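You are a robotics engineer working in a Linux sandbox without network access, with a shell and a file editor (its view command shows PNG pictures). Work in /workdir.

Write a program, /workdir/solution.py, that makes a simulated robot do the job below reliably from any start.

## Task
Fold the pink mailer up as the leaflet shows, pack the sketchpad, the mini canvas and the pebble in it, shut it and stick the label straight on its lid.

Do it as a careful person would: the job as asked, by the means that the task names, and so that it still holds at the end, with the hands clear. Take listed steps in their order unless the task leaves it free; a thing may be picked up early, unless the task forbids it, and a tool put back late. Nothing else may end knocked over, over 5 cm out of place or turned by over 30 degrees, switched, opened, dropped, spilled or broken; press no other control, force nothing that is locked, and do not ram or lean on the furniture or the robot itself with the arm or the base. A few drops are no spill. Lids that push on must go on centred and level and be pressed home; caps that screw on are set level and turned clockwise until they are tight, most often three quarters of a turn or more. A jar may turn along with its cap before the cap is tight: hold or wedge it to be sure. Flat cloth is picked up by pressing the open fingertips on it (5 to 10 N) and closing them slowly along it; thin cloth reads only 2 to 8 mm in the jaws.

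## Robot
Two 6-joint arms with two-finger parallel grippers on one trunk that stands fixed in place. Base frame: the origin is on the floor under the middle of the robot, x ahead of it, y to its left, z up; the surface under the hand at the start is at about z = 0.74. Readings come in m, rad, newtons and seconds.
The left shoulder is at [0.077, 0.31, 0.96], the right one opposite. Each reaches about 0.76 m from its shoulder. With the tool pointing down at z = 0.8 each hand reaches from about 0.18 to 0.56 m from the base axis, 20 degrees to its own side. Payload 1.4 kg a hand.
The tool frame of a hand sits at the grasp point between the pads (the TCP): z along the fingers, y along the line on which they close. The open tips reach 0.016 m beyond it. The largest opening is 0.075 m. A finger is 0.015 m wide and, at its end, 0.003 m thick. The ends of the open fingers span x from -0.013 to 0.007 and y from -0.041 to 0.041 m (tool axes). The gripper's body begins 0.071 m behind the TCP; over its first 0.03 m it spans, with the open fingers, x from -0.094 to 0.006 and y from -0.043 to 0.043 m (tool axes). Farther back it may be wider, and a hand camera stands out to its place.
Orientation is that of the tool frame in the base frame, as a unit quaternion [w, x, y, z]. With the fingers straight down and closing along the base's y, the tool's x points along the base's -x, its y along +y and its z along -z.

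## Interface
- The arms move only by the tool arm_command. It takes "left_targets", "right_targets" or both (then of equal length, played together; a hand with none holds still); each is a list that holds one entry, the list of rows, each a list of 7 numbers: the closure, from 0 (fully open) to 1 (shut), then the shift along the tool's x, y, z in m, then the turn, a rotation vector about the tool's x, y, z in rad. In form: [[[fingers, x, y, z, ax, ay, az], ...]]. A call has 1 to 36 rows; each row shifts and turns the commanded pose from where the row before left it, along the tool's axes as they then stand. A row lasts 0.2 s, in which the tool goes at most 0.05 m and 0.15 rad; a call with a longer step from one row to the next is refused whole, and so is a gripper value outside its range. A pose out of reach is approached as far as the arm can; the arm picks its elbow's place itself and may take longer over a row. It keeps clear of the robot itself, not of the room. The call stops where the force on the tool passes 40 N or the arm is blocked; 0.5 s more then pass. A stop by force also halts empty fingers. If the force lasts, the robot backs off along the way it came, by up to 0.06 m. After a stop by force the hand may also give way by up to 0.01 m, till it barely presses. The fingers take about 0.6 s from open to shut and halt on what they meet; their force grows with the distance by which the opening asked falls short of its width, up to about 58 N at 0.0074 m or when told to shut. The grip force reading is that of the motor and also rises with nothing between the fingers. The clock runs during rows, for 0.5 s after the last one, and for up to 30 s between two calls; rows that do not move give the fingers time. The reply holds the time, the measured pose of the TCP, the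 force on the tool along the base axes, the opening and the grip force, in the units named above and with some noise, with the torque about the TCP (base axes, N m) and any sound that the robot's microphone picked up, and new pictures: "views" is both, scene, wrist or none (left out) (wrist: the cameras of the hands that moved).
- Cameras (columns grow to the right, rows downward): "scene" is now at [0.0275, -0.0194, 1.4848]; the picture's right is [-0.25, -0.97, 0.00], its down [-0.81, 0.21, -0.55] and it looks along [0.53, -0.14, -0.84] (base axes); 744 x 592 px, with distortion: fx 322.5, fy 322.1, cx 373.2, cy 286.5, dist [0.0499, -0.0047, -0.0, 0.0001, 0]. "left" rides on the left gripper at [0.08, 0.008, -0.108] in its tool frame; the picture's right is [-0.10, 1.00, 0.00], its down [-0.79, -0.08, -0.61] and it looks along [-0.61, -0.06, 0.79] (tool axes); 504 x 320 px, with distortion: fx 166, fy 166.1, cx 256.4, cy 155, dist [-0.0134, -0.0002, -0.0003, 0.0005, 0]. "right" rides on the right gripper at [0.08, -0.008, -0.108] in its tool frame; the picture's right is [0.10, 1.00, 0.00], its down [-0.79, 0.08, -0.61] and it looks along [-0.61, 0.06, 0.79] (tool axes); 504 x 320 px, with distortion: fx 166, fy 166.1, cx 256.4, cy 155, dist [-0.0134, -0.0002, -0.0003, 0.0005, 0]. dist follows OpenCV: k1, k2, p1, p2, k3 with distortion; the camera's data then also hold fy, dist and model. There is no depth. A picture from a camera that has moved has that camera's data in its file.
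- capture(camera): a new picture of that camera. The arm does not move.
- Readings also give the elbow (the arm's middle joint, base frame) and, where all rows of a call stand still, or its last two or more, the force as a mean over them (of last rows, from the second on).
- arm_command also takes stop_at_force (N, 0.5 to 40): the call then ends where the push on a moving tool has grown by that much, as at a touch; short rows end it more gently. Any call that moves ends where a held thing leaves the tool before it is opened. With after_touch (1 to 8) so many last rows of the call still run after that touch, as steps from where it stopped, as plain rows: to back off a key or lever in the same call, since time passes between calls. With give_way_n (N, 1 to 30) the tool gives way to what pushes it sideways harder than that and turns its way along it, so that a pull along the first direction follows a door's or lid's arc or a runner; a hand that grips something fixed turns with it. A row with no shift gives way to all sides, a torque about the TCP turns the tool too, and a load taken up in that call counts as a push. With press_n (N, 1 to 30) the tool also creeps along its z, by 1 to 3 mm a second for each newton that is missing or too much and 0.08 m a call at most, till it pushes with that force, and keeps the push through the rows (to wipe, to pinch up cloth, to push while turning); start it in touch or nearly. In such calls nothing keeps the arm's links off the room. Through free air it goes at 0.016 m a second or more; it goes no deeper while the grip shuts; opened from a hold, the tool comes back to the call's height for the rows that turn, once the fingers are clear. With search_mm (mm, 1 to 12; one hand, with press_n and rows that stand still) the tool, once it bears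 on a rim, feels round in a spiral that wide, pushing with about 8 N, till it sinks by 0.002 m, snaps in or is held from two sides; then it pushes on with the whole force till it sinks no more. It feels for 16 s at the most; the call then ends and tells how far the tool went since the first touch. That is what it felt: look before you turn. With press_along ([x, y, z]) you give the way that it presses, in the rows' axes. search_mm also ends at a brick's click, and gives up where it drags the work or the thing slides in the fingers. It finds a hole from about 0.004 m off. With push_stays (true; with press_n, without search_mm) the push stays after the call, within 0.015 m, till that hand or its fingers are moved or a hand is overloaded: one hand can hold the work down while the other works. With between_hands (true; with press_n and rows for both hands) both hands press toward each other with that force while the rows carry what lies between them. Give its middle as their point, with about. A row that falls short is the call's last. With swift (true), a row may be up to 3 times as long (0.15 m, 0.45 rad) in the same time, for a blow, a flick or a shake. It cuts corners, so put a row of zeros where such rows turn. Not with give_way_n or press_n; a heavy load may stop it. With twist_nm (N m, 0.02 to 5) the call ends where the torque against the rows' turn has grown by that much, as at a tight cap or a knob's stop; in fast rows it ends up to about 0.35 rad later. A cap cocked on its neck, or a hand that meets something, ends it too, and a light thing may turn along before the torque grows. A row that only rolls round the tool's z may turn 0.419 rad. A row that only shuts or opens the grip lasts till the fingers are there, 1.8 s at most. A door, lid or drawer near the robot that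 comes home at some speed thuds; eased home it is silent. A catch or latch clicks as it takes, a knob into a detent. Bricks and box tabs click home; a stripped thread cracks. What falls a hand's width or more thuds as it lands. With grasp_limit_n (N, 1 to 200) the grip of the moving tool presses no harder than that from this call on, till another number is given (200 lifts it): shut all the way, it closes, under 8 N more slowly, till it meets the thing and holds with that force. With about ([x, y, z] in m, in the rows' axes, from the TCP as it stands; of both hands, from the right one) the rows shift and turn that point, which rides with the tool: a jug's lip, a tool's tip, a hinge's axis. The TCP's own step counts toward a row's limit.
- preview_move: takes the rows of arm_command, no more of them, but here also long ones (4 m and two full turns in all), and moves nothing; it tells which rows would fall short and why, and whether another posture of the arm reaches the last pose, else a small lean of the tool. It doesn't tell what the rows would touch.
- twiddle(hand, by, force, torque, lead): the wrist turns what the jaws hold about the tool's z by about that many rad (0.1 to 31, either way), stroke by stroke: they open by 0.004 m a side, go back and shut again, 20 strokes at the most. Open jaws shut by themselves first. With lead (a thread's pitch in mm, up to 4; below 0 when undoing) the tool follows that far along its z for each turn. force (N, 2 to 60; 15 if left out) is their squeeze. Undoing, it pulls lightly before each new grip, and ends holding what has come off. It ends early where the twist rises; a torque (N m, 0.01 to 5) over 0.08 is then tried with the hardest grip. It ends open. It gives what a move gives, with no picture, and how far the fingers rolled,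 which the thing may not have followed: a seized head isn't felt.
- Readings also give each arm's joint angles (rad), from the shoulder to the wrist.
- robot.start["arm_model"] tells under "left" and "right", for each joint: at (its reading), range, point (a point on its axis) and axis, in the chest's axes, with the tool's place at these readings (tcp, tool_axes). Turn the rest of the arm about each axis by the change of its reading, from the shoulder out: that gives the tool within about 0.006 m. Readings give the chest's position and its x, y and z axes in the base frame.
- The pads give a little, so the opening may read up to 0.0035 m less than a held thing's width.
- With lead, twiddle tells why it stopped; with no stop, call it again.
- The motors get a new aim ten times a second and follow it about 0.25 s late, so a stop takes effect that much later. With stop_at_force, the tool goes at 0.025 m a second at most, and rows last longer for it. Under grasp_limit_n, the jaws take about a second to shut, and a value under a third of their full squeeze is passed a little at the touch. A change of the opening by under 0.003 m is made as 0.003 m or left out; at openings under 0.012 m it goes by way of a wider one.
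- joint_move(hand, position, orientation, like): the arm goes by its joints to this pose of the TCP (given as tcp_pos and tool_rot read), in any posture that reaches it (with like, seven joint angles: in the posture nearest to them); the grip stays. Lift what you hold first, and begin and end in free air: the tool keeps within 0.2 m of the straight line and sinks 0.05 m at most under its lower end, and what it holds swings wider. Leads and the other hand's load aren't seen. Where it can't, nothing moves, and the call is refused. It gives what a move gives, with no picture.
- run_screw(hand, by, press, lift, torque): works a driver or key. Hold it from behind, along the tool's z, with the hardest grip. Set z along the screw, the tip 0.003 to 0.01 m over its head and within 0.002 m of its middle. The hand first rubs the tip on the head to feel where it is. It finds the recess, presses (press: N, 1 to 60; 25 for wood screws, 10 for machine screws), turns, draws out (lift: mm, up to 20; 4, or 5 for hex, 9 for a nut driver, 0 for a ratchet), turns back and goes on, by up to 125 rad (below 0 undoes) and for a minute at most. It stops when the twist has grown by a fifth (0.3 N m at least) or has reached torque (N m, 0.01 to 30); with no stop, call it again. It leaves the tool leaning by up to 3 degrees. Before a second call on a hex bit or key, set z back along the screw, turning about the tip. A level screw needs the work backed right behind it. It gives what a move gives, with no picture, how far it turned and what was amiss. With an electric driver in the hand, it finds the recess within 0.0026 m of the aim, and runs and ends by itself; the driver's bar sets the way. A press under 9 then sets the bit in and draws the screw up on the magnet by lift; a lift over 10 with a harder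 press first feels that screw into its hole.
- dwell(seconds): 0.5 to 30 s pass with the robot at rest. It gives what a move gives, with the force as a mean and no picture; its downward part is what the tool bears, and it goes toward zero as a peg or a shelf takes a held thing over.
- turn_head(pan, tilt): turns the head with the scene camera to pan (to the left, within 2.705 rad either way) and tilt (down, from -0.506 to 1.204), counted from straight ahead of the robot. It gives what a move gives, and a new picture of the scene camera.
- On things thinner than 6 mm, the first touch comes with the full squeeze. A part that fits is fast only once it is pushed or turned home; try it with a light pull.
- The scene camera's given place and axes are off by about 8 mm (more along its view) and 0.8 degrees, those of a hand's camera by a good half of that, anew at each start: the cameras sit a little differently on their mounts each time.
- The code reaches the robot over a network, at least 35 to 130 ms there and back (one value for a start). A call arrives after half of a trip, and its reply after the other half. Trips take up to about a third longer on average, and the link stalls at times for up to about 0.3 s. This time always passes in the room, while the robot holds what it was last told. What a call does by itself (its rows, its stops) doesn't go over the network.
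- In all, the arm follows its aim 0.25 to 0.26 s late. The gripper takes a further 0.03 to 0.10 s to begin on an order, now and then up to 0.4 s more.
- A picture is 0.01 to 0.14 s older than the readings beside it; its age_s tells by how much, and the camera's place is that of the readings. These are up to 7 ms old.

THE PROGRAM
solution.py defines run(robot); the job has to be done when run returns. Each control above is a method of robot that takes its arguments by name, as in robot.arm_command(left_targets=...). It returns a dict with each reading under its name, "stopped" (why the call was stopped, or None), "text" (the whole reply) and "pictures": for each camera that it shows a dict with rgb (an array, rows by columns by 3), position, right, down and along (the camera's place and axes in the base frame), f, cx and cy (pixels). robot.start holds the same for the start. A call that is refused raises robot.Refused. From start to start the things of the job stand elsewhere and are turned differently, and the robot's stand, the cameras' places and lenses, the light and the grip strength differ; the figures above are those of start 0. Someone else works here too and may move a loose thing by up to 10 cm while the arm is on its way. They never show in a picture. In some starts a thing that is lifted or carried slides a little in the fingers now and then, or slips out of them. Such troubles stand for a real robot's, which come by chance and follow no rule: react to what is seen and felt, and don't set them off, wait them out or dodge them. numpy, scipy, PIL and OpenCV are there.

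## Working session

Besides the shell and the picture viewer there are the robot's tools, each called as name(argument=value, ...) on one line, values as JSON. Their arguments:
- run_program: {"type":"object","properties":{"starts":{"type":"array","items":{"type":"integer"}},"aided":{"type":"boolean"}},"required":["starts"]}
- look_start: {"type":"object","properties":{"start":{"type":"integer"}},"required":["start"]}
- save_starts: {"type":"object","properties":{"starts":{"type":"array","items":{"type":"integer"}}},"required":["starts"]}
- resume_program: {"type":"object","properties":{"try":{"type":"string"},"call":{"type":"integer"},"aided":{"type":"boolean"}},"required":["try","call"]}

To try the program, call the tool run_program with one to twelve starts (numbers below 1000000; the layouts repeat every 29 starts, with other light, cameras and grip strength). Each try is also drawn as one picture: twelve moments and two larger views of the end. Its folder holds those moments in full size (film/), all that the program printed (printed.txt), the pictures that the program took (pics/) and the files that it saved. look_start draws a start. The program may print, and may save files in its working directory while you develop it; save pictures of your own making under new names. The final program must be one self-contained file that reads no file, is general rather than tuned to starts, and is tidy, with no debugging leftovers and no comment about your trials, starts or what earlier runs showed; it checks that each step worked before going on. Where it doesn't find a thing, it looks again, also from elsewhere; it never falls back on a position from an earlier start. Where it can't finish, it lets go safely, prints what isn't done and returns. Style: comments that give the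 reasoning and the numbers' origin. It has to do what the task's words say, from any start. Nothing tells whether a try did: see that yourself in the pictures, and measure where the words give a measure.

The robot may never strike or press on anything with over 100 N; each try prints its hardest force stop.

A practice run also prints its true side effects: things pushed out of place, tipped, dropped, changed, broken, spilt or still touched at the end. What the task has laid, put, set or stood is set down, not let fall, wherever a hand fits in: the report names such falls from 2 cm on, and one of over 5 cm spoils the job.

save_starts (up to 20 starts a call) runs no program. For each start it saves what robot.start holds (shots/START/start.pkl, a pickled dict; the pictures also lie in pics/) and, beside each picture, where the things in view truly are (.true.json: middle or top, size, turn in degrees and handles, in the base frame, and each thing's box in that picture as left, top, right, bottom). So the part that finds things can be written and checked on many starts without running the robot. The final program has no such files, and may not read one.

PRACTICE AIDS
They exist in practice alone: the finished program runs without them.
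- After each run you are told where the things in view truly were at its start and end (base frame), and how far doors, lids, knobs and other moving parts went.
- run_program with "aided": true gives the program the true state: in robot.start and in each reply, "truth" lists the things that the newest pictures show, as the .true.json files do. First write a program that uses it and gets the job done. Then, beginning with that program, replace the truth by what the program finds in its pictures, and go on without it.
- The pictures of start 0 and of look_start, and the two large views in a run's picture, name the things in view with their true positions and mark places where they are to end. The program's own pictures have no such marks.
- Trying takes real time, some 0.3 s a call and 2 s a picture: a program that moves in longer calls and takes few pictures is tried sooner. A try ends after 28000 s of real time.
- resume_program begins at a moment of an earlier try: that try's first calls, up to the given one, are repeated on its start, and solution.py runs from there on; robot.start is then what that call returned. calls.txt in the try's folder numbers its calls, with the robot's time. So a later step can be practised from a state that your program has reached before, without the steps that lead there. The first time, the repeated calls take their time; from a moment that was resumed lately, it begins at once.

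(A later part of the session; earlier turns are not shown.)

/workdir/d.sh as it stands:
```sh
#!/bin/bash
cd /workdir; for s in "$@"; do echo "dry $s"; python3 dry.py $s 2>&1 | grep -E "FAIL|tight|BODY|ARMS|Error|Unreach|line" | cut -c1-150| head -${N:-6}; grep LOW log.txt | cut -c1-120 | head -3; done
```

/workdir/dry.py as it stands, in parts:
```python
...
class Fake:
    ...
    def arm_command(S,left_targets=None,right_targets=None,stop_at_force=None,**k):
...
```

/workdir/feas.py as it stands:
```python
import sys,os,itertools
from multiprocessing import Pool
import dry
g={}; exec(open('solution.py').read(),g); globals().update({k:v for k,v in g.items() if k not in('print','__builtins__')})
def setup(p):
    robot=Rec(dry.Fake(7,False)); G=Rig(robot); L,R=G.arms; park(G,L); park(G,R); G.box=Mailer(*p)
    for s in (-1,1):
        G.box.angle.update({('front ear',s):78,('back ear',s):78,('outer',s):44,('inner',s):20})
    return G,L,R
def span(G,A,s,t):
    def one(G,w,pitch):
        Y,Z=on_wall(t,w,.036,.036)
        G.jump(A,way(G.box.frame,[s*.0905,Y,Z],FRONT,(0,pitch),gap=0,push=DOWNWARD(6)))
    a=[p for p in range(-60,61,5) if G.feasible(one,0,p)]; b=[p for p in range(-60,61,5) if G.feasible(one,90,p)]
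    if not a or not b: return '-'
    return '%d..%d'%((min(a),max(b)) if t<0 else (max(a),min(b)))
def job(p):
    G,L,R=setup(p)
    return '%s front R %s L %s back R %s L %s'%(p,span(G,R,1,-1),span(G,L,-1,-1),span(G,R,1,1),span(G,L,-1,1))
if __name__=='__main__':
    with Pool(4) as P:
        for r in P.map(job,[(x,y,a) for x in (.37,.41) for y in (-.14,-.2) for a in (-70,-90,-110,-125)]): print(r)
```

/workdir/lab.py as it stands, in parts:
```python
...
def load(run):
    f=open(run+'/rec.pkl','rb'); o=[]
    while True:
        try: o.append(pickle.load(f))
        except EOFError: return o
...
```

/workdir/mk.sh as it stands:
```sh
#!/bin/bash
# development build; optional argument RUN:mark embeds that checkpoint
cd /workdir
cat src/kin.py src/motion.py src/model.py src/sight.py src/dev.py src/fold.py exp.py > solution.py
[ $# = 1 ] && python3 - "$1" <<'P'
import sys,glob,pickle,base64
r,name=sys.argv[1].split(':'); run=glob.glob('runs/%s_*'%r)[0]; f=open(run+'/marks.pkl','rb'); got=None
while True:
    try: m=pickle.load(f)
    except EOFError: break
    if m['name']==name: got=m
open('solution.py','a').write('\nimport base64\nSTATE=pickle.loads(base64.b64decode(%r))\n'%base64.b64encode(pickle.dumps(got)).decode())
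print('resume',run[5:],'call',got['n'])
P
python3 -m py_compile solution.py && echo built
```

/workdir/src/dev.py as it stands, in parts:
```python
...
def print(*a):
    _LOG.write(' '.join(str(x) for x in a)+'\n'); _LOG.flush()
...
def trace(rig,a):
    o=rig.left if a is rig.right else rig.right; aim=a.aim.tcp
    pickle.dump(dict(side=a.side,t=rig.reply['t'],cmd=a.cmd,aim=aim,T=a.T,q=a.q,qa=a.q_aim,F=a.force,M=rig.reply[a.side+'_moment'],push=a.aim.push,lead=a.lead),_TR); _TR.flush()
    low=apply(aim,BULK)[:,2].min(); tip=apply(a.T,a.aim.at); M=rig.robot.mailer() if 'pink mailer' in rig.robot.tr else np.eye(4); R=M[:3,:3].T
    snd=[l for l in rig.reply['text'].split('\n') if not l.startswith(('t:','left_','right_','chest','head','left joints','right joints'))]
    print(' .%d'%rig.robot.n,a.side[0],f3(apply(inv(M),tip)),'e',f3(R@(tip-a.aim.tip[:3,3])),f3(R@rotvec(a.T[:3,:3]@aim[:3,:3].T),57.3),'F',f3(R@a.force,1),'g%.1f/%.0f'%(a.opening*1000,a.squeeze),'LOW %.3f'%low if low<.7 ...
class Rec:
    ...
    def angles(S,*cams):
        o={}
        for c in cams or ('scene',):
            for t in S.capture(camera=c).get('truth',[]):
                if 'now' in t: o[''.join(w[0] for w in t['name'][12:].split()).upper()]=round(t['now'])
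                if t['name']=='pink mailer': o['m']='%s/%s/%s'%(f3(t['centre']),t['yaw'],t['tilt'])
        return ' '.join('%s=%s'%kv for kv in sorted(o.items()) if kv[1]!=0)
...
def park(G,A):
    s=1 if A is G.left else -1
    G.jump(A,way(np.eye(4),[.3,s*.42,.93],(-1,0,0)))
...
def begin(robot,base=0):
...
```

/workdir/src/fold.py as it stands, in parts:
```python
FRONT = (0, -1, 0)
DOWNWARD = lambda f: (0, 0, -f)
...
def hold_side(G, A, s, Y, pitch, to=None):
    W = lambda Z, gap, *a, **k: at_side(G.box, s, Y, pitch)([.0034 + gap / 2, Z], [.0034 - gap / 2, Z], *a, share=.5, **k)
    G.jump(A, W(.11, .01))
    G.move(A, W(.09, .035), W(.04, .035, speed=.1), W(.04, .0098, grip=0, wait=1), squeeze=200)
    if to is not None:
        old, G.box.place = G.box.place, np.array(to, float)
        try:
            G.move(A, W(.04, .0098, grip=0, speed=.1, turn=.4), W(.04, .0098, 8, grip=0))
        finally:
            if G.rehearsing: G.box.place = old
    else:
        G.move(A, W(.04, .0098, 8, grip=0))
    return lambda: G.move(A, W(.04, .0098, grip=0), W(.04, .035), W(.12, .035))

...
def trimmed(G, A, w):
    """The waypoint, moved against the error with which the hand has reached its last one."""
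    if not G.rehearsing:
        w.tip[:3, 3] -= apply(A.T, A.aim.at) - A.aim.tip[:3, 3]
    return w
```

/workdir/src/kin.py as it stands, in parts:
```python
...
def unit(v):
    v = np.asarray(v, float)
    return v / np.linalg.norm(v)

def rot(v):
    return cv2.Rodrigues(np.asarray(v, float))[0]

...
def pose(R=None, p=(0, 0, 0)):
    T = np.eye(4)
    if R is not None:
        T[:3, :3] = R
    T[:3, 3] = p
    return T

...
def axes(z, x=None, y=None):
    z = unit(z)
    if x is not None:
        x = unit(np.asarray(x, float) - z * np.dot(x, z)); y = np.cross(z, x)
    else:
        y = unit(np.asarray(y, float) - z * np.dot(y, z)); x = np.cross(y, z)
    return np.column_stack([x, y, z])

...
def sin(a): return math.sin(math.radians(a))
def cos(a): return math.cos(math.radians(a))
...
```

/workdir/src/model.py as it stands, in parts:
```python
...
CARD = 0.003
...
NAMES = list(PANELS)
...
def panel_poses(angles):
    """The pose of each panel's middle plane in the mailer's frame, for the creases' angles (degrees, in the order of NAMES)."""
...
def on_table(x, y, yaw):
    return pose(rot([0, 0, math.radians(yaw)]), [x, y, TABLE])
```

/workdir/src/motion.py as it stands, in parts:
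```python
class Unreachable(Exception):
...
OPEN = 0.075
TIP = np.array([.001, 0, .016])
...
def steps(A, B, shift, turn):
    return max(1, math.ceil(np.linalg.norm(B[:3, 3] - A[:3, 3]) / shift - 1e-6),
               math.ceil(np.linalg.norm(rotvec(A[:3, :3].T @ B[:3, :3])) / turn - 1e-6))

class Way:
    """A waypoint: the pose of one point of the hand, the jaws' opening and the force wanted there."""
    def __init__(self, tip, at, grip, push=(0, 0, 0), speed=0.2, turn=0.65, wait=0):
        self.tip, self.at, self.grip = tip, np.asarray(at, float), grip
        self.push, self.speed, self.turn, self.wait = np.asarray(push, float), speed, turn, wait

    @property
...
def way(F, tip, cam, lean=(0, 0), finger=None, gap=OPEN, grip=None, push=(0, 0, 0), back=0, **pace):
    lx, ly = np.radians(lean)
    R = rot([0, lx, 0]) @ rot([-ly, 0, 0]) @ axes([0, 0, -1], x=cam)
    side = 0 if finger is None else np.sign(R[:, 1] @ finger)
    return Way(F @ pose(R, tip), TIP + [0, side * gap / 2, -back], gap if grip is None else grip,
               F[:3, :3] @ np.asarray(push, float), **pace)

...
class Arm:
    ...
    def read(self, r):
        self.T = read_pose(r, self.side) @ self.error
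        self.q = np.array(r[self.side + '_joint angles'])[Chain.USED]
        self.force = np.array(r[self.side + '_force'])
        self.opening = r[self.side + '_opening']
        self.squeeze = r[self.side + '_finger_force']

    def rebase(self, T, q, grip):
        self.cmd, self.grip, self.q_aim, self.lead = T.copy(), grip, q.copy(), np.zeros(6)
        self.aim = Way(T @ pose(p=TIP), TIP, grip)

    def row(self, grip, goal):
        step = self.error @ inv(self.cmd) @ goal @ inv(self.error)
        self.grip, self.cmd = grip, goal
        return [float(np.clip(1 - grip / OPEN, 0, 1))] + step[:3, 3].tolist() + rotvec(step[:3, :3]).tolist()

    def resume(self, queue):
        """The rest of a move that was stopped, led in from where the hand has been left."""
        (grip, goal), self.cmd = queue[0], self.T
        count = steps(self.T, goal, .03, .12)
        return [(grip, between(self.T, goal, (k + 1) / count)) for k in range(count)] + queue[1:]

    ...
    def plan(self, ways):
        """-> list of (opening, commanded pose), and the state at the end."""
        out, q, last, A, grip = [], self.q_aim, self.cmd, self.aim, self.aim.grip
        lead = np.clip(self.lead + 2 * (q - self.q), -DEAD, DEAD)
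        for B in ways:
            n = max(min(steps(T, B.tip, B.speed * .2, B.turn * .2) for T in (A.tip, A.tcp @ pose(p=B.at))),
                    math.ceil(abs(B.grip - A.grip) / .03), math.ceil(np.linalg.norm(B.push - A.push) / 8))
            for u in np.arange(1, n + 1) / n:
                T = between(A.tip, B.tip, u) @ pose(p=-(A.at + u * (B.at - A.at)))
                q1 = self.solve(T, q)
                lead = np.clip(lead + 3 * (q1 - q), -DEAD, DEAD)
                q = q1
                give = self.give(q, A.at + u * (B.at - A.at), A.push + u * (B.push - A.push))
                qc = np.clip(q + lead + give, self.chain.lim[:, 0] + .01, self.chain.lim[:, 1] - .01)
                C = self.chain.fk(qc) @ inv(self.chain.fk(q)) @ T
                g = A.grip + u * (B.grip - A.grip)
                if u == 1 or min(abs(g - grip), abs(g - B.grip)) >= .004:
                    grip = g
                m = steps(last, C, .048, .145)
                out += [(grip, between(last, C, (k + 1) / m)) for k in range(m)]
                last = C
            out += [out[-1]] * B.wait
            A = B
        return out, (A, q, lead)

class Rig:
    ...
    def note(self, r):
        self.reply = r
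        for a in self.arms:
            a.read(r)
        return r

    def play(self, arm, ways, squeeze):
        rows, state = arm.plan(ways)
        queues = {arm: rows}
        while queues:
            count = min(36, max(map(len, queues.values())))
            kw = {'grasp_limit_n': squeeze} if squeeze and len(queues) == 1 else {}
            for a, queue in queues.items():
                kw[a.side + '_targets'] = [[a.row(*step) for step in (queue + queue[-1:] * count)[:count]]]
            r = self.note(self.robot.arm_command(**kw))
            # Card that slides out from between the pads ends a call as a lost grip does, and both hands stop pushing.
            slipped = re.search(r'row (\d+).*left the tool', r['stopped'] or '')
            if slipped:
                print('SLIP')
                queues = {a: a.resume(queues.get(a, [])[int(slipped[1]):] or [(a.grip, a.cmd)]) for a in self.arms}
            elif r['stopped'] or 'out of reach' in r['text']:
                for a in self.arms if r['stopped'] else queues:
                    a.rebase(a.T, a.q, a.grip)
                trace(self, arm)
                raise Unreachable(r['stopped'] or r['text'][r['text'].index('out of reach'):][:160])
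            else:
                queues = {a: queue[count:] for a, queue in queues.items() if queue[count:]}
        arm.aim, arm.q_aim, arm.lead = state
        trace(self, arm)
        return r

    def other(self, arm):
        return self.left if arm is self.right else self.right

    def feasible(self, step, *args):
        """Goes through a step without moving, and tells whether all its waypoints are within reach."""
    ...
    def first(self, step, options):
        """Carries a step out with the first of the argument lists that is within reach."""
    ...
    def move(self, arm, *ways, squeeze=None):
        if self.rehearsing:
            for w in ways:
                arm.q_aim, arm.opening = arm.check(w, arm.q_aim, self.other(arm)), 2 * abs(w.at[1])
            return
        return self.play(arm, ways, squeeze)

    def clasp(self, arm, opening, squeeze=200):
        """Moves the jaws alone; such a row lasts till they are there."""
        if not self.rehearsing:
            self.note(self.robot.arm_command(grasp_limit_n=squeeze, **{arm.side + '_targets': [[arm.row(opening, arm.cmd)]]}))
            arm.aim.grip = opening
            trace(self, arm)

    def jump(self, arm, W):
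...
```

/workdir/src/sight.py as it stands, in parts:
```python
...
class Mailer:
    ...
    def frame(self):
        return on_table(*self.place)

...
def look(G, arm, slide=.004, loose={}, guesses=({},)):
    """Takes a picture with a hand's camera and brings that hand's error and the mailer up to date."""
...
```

```bash
cd /workdir
cp src/fold.py src/fold_049.py
cat > f3.py <<'E'
from feas import *
def panel(box,name,**ang):
    a=dict(box.angle); a.update({'front':90,'back':90}); 
    for k,v in ang.items():
        for n in NAMES:
            if n==k or n[0]==k: a[n]=v
    return box.frame@panel_poses([a[n] for n in NAMES])[NAMES.index(name)]
def on_wing(box,s,wing,lid,lam,**k):
    F=panel(box,('wing',s),wing=wing,lid=lid)
    z=-np.array([s*sin(lam),cos(lam),0]); x=np.array([s*cos(lam),-sin(lam),0])
    return Way(F@pose(axes(z,x=x),[s*.125,.198,0]),TIP,0,**k)
def wings(p):
    out=[]
    for lam in (10,25):
        G,L,R=setup(p); best='-'
        def step(G,to):
            G.jump(L,on_wing(G.box,-1,0,0,lam)); G.jump(R,on_wing(G.box,1,0,0,lam))
            for w,l in [(50,0),(95,0)]+[(95,l) for l in range(10,to+1,10)]+[(95,to)]:
                G.move(L,on_wing(G.box,-1,w,l,lam)); G.move(R,on_wing(G.box,1,w,l,lam))
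        for to in range(0,80,5):
            if not G.feasible(step,to): break
            best=to
        out.append('%d:%s(%s)'%(lam,best,G.why[:12]))
    return out
def on_tuck(box,s,tuck,lid,psi):
    F=panel(box,'tuck',tuck=tuck,lid=lid)
    z=-np.array([s*cos(psi),sin(psi),0]); x=np.array([s*sin(psi),-cos(psi),0])
    return Way(F@pose(axes(z,x=x),[s*.066,.255,0]),TIP,0)
def tuck(p):
    out=[]
    for s in (-1,1):
      for lid in (0,55):
        G,L,R=setup(p); A=L if s<0 else R
        ok=[t for t in range(0,131,10) if G.feasible(lambda G:G.jump(A,on_tuck(G.box,s,t,lid,0)))]
        out.append('%s%d:%s'%(A.side[0],lid,'%d-%d'%(ok[0],ok[-1]) if ok else '-'))
    return out
def job(p): return p,wings(p),tuck(p)
if __name__=='__main__':
    with Pool(2) as P:
        for r in P.map(job,[(x,y,a) for x in (.38,.44) for y in (-.1,-.18) for a in (-50,-70,-90,-110,-135)]): print(*r)
E
timeout 500 python3 f3.py; python3 - <<'E'
import pickle
s=pickle.load(open('/workdir/shots/7/start.pkl','rb')); print(s['arm_model']['right'])
E
```

```text
(0.38, -0.1, -50) ['10:25(other arm)', '25:-(right hand: )'] ['l0:0-30', 'l55:-', 'r0:-', 'r55:-']
(0.38, -0.1, -70) ['10:35(trunk)', '25:25(trunk)'] ['l0:0-50', 'l55:-', 'r0:-', 'r55:-']
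(0.38, -0.1, -90) ['10:55(trunk)', '25:45(trunk)'] ['l0:0-80', 'l55:-', 'r0:-', 'r55:-']
(0.38, -0.1, -110) ['10:-(left hand: [)', '25:25(trunk)'] ['l0:-', 'l55:-', 'r0:0-30', 'r55:-']
(0.38, -0.1, -135) ['10:-(left hand: [)', '25:-(left hand: [)'] ['l0:-', 'l55:-', 'r0:-', 'r55:-']
(0.38, -0.18, -50) ['10:-(right hand: )', '25:-(right hand: )'] ['l0:0-70', 'l55:-', 'r0:-', 'r55:-']
(0.38, -0.18, -70) ['10:-(left hand: [)', '25:25(trunk)'] ['l0:0-80', 'l55:-', 'r0:-', 'r55:-']
(0.38, -0.18, -90) ['10:-(left hand: [)', '25:35(right hand: )'] ['l0:0-80', 'l55:-', 'r0:-', 'r55:-']
(0.38, -0.18, -110) ['10:-(left hand: [)', '25:-(left hand: [)'] ['l0:0-60', 'l55:0-10', 'r0:-', 'r55:110-130']
(0.38, -0.18, -135) ['10:-(left hand: [)', '25:-(left hand: [)'] ['l0:-', 'l55:-', 'r0:0-0', 'r55:-']
(0.44, -0.1, -50) ['10:-(right hand: )', '25:-(right hand: )'] ['l0:0-60', 'l55:-', 'r0:-', 'r55:-']
(0.44, -0.1, -70) ['10:60(trunk)', '25:-(right hand: )'] ['l0:0-80', 'l55:-', 'r0:-', 'r55:-']
(0.44, -0.1, -90) ['10:-(left hand: [)', '25:50(trunk)'] ['l0:0-80', 'l55:-', 'r0:-', 'r55:-']
(0.44, -0.1, -110) ['10:-(left hand: [)', '25:-(left hand: [)'] ['l0:-', 'l55:-', 'r0:0-60', 'r55:-']
(0.44, -0.1, -135) ['10:-(left hand: [)', '25:-(left hand: [)'] ['l0:-', 'l55:-', 'r0:0-20', 'r55:-']
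(0.44, -0.18, -50) ['10:-(right hand: )', '25:-(right hand: )'] ['l0:0-80', 'l55:-', 'r0:-', 'r55:-']
(0.44, -0.18, -70) ['10:-(left hand: [)', '25:-(right hand: )'] ['l0:0-100', 'l55:-', 'r0:-', 'r55:-']
(0.44, -0.18, -90) ['10:-(left hand: [)', '25:-(left hand: [)'] ['l0:0-80', 'l55:0-10', 'r0:-', 'r55:-']
(0.44, -0.18, -110) ['10:-(left hand: [)', '25:-(left hand: [)'] ['l0:0-60', 'l55:0-10', 'r0:-', 'r55:-']
(0.44, -0.18, -135) ['10:-(left hand: [)', '25:-(left hand: [)'] ['l0:-', 'l55:-', 'r0:0-20', 'r55:-']
{'at': [0.83584, 0.42848, 0.0, 1.36555, 1.3439, 1.57568, 0.83252], 'range': [[-2.58309, 3.01942], [-1.53589, 2.05949], [0.0, 0.0], [0.03491, 3.05433], [-1.53589, 1.53589], [0.03491, 3.10669], [-2.05949, 2.05949]], 'point': [[0.06, -0.3, -0.0409], [0.0734, -0.2851, 0.0], [0.0734, -0.2851, 0.0], [0.1469, -0.2038, 0.2401], [0.316, -0.0167, 0.2444], [0.3427, 0.0128, 0.1706], [0.3165, -0.0165, 0.1351]], 'axis': [[0.0, 0.0, 1.0], [-0.7419, 0.6705, 0.0], [0.0, 0.0, 0.0], [-0.7419, 0.6705, 0.0], [-0.7419, 0.6705, 0.0], [-0.6705, -0.7419, -0.0037], [0.0061, -0.0005, -1.0]], 'slides': [False, False, False, False, False, False, False], 'tcp': [0.2732, -0.0167, 0.0039], 'tool_axes': [[-1.0, -0.0034, -0.0061], [-0.0034, 1.0, -0.0005], [0.0061, -0.0005, -1.0]]}
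```

```bash
cd /workdir
cat > f4.py <<'E'
from f3 import *
def on_tuck2(box,s,tuck,lid,psi,cam):
    F=panel(box,'tuck',tuck=tuck,lid=lid)
    z=-np.array([s*cos(psi),sin(psi),0]); x=cam*np.array([s*sin(psi),-cos(psi),0])
    return Way(F@pose(axes(z,x=x),[s*.04,.265,0]),TIP,0)
def job(p):
    out=[]
    G,L,R=setup(p)
    for A in (L,R):
      best=[]
      for s in (-1,1):
        for psi in (90,65,45,25):
          for cam in (1,-1):
            if psi==90 and s<0: continue
            def step(G,to):
                G.jump(A,on_tuck2(G.box,s,0,0,psi,cam))
                G.move(A,*[on_tuck2(G.box,s,t,0,psi,cam) for t in (to/2,to)])
            for to in (110,100,90,80,70,60):
                if G.feasible(step,to): best.append((to,s,psi,cam)); break
      out.append('%s %s'%(A.side[0],sorted(best)[::-1][:3]))
    return p,out
if __name__=='__main__':
    with Pool(2) as P:
        for r in P.map(job,[(x,y,a) for x in (.40,.45) for y in (-.13,-.22) for a in (-65,-90,-115)]): print(*r)
E
timeout 550 python3 f4.py
```

```text
(0.4, -0.13, -65) ['l [(80, -1, 65, 1), (80, -1, 45, 1), (80, -1, 25, 1)]', 'r []']
(0.4, -0.13, -90) ['l [(90, -1, 25, 1), (80, -1, 45, 1)]', 'r [(80, 1, 90, 1), (80, 1, 90, -1), (80, 1, 65, 1)]']
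(0.4, -0.13, -115) ['l []', 'r [(80, 1, 90, 1), (80, 1, 65, 1), (70, 1, 45, 1)]']
(0.4, -0.22, -65) ['l [(80, -1, 45, 1), (80, -1, 25, 1)]', 'r [(80, 1, 90, 1), (80, 1, 90, -1), (80, -1, 65, 1)]']
(0.4, -0.22, -90) ['l [(100, -1, 25, 1)]', 'r [(80, 1, 90, 1), (80, 1, 90, -1), (80, 1, 65, 1)]']
(0.4, -0.22, -115) ['l []', 'r [(80, 1, 90, 1), (80, 1, 25, -1), (70, 1, 65, 1)]']
(0.45, -0.13, -65) ['l [(90, -1, 25, 1), (80, -1, 45, 1)]', 'r []']
(0.45, -0.13, -90) ['l [(90, -1, 25, 1)]', 'r [(90, 1, 25, -1), (80, 1, 65, 1), (80, 1, 65, -1)]']
(0.45, -0.13, -115) ['l []', 'r [(80, 1, 65, 1), (80, 1, 45, 1), (70, 1, 25, 1)]']
(0.45, -0.22, -65) ['l [(90, -1, 45, 1), (90, -1, 25, 1)]', 'r [(80, -1, 65, -1)]']
(0.45, -0.22, -90) ['l [(110, -1, 25, 1)]', 'r []']
(0.45, -0.22, -115) ['l []', 'r [(80, 1, 90, -1), (80, 1, 65, 1), (80, 1, 65, -1)]']
```

```bash
cd /workdir && python3 - <<'E'
s=open('src/motion.py').read()
a=s.index('    def play(self'); b=s.index('    def other(self')
s=s[:a]+'''    def play(self, moves, squeeze=None):
        plans = {arm: arm.plan(ways) for arm, ways in moves.items()}
        queues = {arm: rows for arm, (rows, _) in plans.items()}
        while queues:
            count = min(36, max(map(len, queues.values())))
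            kw = {'grasp_limit_n': squeeze} if squeeze and len(queues) == 1 else {}
            for a, queue in queues.items():
                kw[a.side + '_targets'] = [[a.row(*step) for step in (queue + queue[-1:] * count)[:count]]]
            r = self.note(self.robot.arm_command(**kw))
            # Card that slides out from between the pads ends a call as a lost grip does, and both hands stop pushing.
            slipped = re.search(r'row (\\d+).*left the tool', r['stopped'] or '')
            if slipped:
                print('SLIP')
                queues = {a: a.resume(queues.get(a, [])[int(slipped[1]):] or [(a.grip, a.cmd)]) for a in self.arms}
            elif r['stopped'] or 'out of reach' in r['text']:
                for a in self.arms if r['stopped'] else queues:
                    a.rebase(a.T, a.q, a.grip)
                for arm in moves: trace(self, arm)
                raise Unreachable(r['stopped'] or r['text'][r['text'].index('out of reach'):][:160])
            else:
                queues = {a: queue[count:] for a, queue in queues.items() if queue[count:]}
        for arm, (_, state) in plans.items():
            arm.aim, arm.q_aim, arm.lead = state
            trace(self, arm)

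'''+s[b:]
s=s.replace("        return self.play(arm, ways, squeeze)\n","""        self.play({arm: ways}, squeeze)

    def together(self, *pairs, rows=3):
        \"\"\"Both hands go through their waypoints, given as (left, right), in step.\"\"\"
        for both in pairs:
            for arm, w in zip(self.arms, both):
                w.rows = rows
                if self.rehearsing:
                    self.move(arm, w)
        if not self.rehearsing:
            self.play(dict(zip(self.arms, zip(*pairs))))
""")
s=s.replace("        self.push, self.speed, self.turn, self.wait = np.asarray(push, float), speed, turn, wait\n","        self.push, self.speed, self.turn, self.wait, self.rows = np.asarray(push, float), speed, turn, wait, None\n")
s=s.replace("            n = max(min(steps(T, B.tip","            n = B.rows or max(min(steps(T, B.tip")
open('src/motion.py','w').write(s)
s=open('src/fold.py').read()
s=s.replace('''    G.jump(A, W(.11, .01))
    G.move(A, W(.09, .035), W(.04''','''    G.jump(A, W(.13, .01))
    G.move(A, W(.11, .045, wait=1), squeeze=200)
    look(G, A, .008, loose={'lid': 5})
    G.move(A, W(.08, .035), W(.04''')
s=s.replace("W(.04, .035), W(.12, .035))","W(.04, .035), W(.14, .035))")
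open('src/fold.py','w').write(s)
E
cat > src/shut.py <<'E'

def on_lid(lid, along, depth=0):
    """(Y, Z) of the point so far along the lid from its hinge and so deep on its inner side."""
    return np.array([.059 - along * sin(lid) - depth * cos(lid), .064 + along * cos(lid) - depth * sin(lid)])

def on_wing(s, lid, wing, along, r, off):
    return np.r_[s * (.082 + r * cos(wing) + off * sin(wing)), on_lid(lid, along, r * sin(wing) - off * cos(wing))]

def on_tuck(lid, tuck, r, off=0):
    return on_lid(lid, .1151 + r * cos(tuck) + off * sin(tuck), r * sin(tuck) - off * cos(tuck))

def fold_wing(G, A, s, lean):
    box = G.box
    def W(wing, off=.005, r=.036, force=0, up=0, lid=0, **k):
        return way(box.frame, on_wing(s, lid, wing, .044 + up, r, off), FRONT, (s * lean, np.interp(wing, (20, 90), (0, -22))), gap=0,
                   push=force * np.array([-s * sin(wing), -cos(wing), 0]), **k)
    G.jump(A, W(0, .025, .09, up=.05))
    G.move(A, W(0, .022, speed=.1), *[W(a, force=3, lid=np.interp(a, (0, 30, 90), (0, 8, 0)), speed=.07) for a in range(0, 131, 13)], W(130, force=5, wait=1))
    G.say('wing', A.side)
    G.move(A, W(100), W(65, .008), W(55, .03, up=.03), W(40, .05, .06, up=.07))
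    G.say('wing rest', A.side)
    if not G.rehearsing: box.angle['wing', s] = 68

def fold_tuck(G, A, X, cam, pitch, last):
    box = G.box
    def W(lid, tuck, r=.026, gap=0, press=0, **k):
        F = box.frame @ pose(rot([np.radians(lid + tuck), 0, 0]), [X, *on_tuck(lid, tuck, r)])
        return way(F, (0, 0, 0), (cam, 0, 0), (cam * pitch, 0), gap=gap, push=press * np.array([0, -sin(tuck), -cos(tuck)]), **k)
    lid = box.angle['lid']
    G.jump(A, W(lid, 0, .1))
    G.move(A, W(lid, 0, .085, .05, wait=1), squeeze=200)
    look(G, A, .008, loose={'lid': 5, 'tuck': 4})
    lid = box.angle['lid']
    G.move(A, W(lid, 0, gap=.045, speed=.1))
    G.clasp(A, 0)
    G.move(A, W(lid, 0, press=5), W(18, 0, press=6, turn=.4), W(36, 0, press=6, turn=.4))
    G.say('swung', A.side)
    G.move(A, W(18, 18, press=6), W(0, 36, press=6), *[W(-12, a, press=6, turn=.5) for a in np.linspace(60, last + 12, 3)])
    G.say('tuck', A.side)
    G.move(A, W(0, 46, press=2), W(0, 46, gap=.03), W(0, 46, .09, .03), W(0, 20, .13, .03))
    G.say('tuck rest', A.side)
    if not G.rehearsing: box.angle['tuck'] = 45

def at_corner(box, s, lid, lean, wing=100, off=0, force=0, **k):
    """One fingertip behind the lid and the other against the wing, the hand leaning outwards."""
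    p = np.r_[s * (.068 + off), on_lid(lid, .078, -.002 - off / 2)]
    q = on_wing(s, lid, wing, .078, .036, .003 + off)
    up = np.r_[0, on_lid(lid / 2, 1) - on_lid(0, 0)]
    line = unit(q - p)
    R = axes(-np.cross(np.cross(line, up * cos(lean) + [s * sin(lean), 0, 0]), line), y=line * s)
    return Way(box.frame @ pose(R, (p + q) / 2), TIP, np.linalg.norm(q - p), box.frame[:3, :3] @ [-s * force, 0, 0], **k)

def lower_lid(G, lean):
    box = G.box
    both = lambda lid, *a, **k: [at_corner(box, s, lid, lean, *a, **k) for s in (-1, 1)]
    for A, w in zip(G.arms, both(box.angle['lid'], 70, .07)):
        G.jump(A, w)
    G.together(both(box.angle['lid'], 70, .05))
    for A in G.arms:
        look(G, A, .008, loose={'lid': 5, 'tuck': 6, ('wing', -1): 6, ('wing', 1): 6})
    lid = box.angle['lid']
    G.together(both(lid, 70, .02), both(lid, 70), both(lid, 85, force=1), both(lid, force=3))
    G.say('pinched', 'left', 'right')
    G.together(*[both(a, force=3) for a in np.linspace(lid, 40, 4)[1:]])
    G.say('forty', 'left', 'right')
    G.together(both(48, force=3), both(55, force=2))
    G.say('in', 'left', 'right')
    G.together(both(55, 88), both(55, 80, .01), both(55, 80, .06))
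    G.say('free', 'left', 'right')

def pack(G, A, name, turn, pitch, X):
    place, width = G.items[name]
    across = X != 0
    def W(F, up, gap, **k):
        return way(F, [0, .003, .0035 + .005 * sin(pitch) + up], FRONT, (0, -pitch), gap=gap, **k)
    F = on_table(*place[:2], place[2] + turn) @ pose(p=[0, 0, .006])
    slot = lambda X: G.box.frame @ pose(rot([0, 0, -np.pi / 2 * across]), [X, -.004, CARD])
    G.jump(A, W(F, .1, OPEN))
    G.move(A, W(F, .03, width + .02), W(F, .012, width + .018, speed=.08, wait=1), squeeze=200)
    G.move(A, trimmed(G, A, W(F, 0, width + .018, speed=.04)))
    G.clasp(A, 0, 15)
    G.move(A, W(F, .03, 0, speed=.1), W(F, .14, 0))
    G.jump(A, W(slot(X * .88), .14, 0))
    G.move(A, W(slot(X * .88), .1, 0, wait=1))
    look(G, A, .008, loose={'lid': 5})
    G.move(A, W(slot(X * .88), .07, 0, wait=1))
    G.move(A, trimmed(G, A, W(slot(X * .88), .026, 0, speed=.08)))
    G.move(A, W(slot(X * 1.04), .024, 0, speed=.04), W(slot(X * 1.04), 0, 0, speed=.04, push=DOWNWARD(2)))
    G.clasp(A, width + .008)
    G.move(A, W(slot(X), .03, width + .008, speed=.08), W(slot(X), .14, width + .008))
    G.say('packed', A.side)
E
sed -i 's#src/fold.py exp.py#src/fold.py src/shut.py exp.py#' mk.sh
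cat > exp.py <<'E'
@guarded
def run(robot):
    G=begin(robot); L,R=G.arms
    if G.robot.fake: G.box.place[:]=(.432,-.136,-91)
    let=G.first(hold_side,[(L,-1,-.02,p) for p in (-25,-32,-40)])
    G.first(fold_wing,[(R,1,a) for a in (40,30,50)])
    park(G,R); let(); park(G,L)
    let=G.first(hold_side,[(R,1,-.02,p) for p in (-25,-32,-40)])
    G.first(fold_wing,[(L,-1,a) for a in (40,30,50)])
    park(G,L); let(); park(G,R); G.mark('wings')
    G.robot.angles('scene'); t=G.robot.tr
    G.items={n:((*t[n]['centre'][:2],t[n]['yaw']),w) for n,w in (('sketchpad',.052),('mini canvas',.05),('pebble',.052))}
    G.first(pack,[(L,'sketchpad',a,p,0) for p in (28,35) for a in (0,180)])
    G.first(pack,[(L,'mini canvas',a,p,.0598) for p in (25,32) for a in (0,90,180,270)])
    G.first(pack,[(L,'pebble',a,p,-.0588) for p in (8,15,22) for a in range(0,360,30)])
    park(G,L); G.mark('packed')
    G.first(fold_tuck,[(R,.03,c,p,a) for a in (85,78,70) for p in (0,20) for c in (1,-1)])
    park(G,R); G.mark('tuck')
    G.first(lower_lid,[(a,) for a in (45,38,52,30)])
E
./mk.sh 049:box; MAILER=.432,-.136,-91 timeout 200 ./d.sh 7; grep -v '^ \.' log.txt | grep -v ' m=' | cut -c1-150
```

```text
resume 049_start7 call 263
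built
dry 7
hold_side ['left', -1, -0.02, -25]
  no [1, 40] right hand: [ 0.514 -0.32   0.91 ]
  no [1, 30] right hand: [ 0.514 -0.317  0.912]
  no [1, 50] right hand: [ 0.514 -0.322  0.908]
STOP fold_wing: right hand: [ 0.514 -0.322  0.908]
MARK end 267
real 0
```

```bash
cd /workdir && ls && wc -l src/*.py exp.py
```

```text
__pycache__
an1.py
an2.py
an3.py
an4.py
coll.pkl
d.sh
dry.py
exp.py
exp_030.py
f2.py
f3.py
f4.py
feas.py
fits.pkl
gen_prev.py
lab.py
last.py
lg.sh
log.txt
m1.png
m2.png
marks.pkl
mk.sh
montage.py
pics
prev.pkl
prev_data.py
rec.pkl
runs
shots
solution.py
src
start0
t1.py
t2.py
t3.py
topview.py
trace.pkl
vis.py
  105 src/dev.py
   37 src/exp_fold.py
  265 src/fold.py
  229 src/fold_047.py
  263 src/fold_049.py
   75 src/kin.py
   66 src/model.py
  253 src/motion.py
   91 src/shut.py
  209 src/sight.py
   19 exp.py
 1612 total
```

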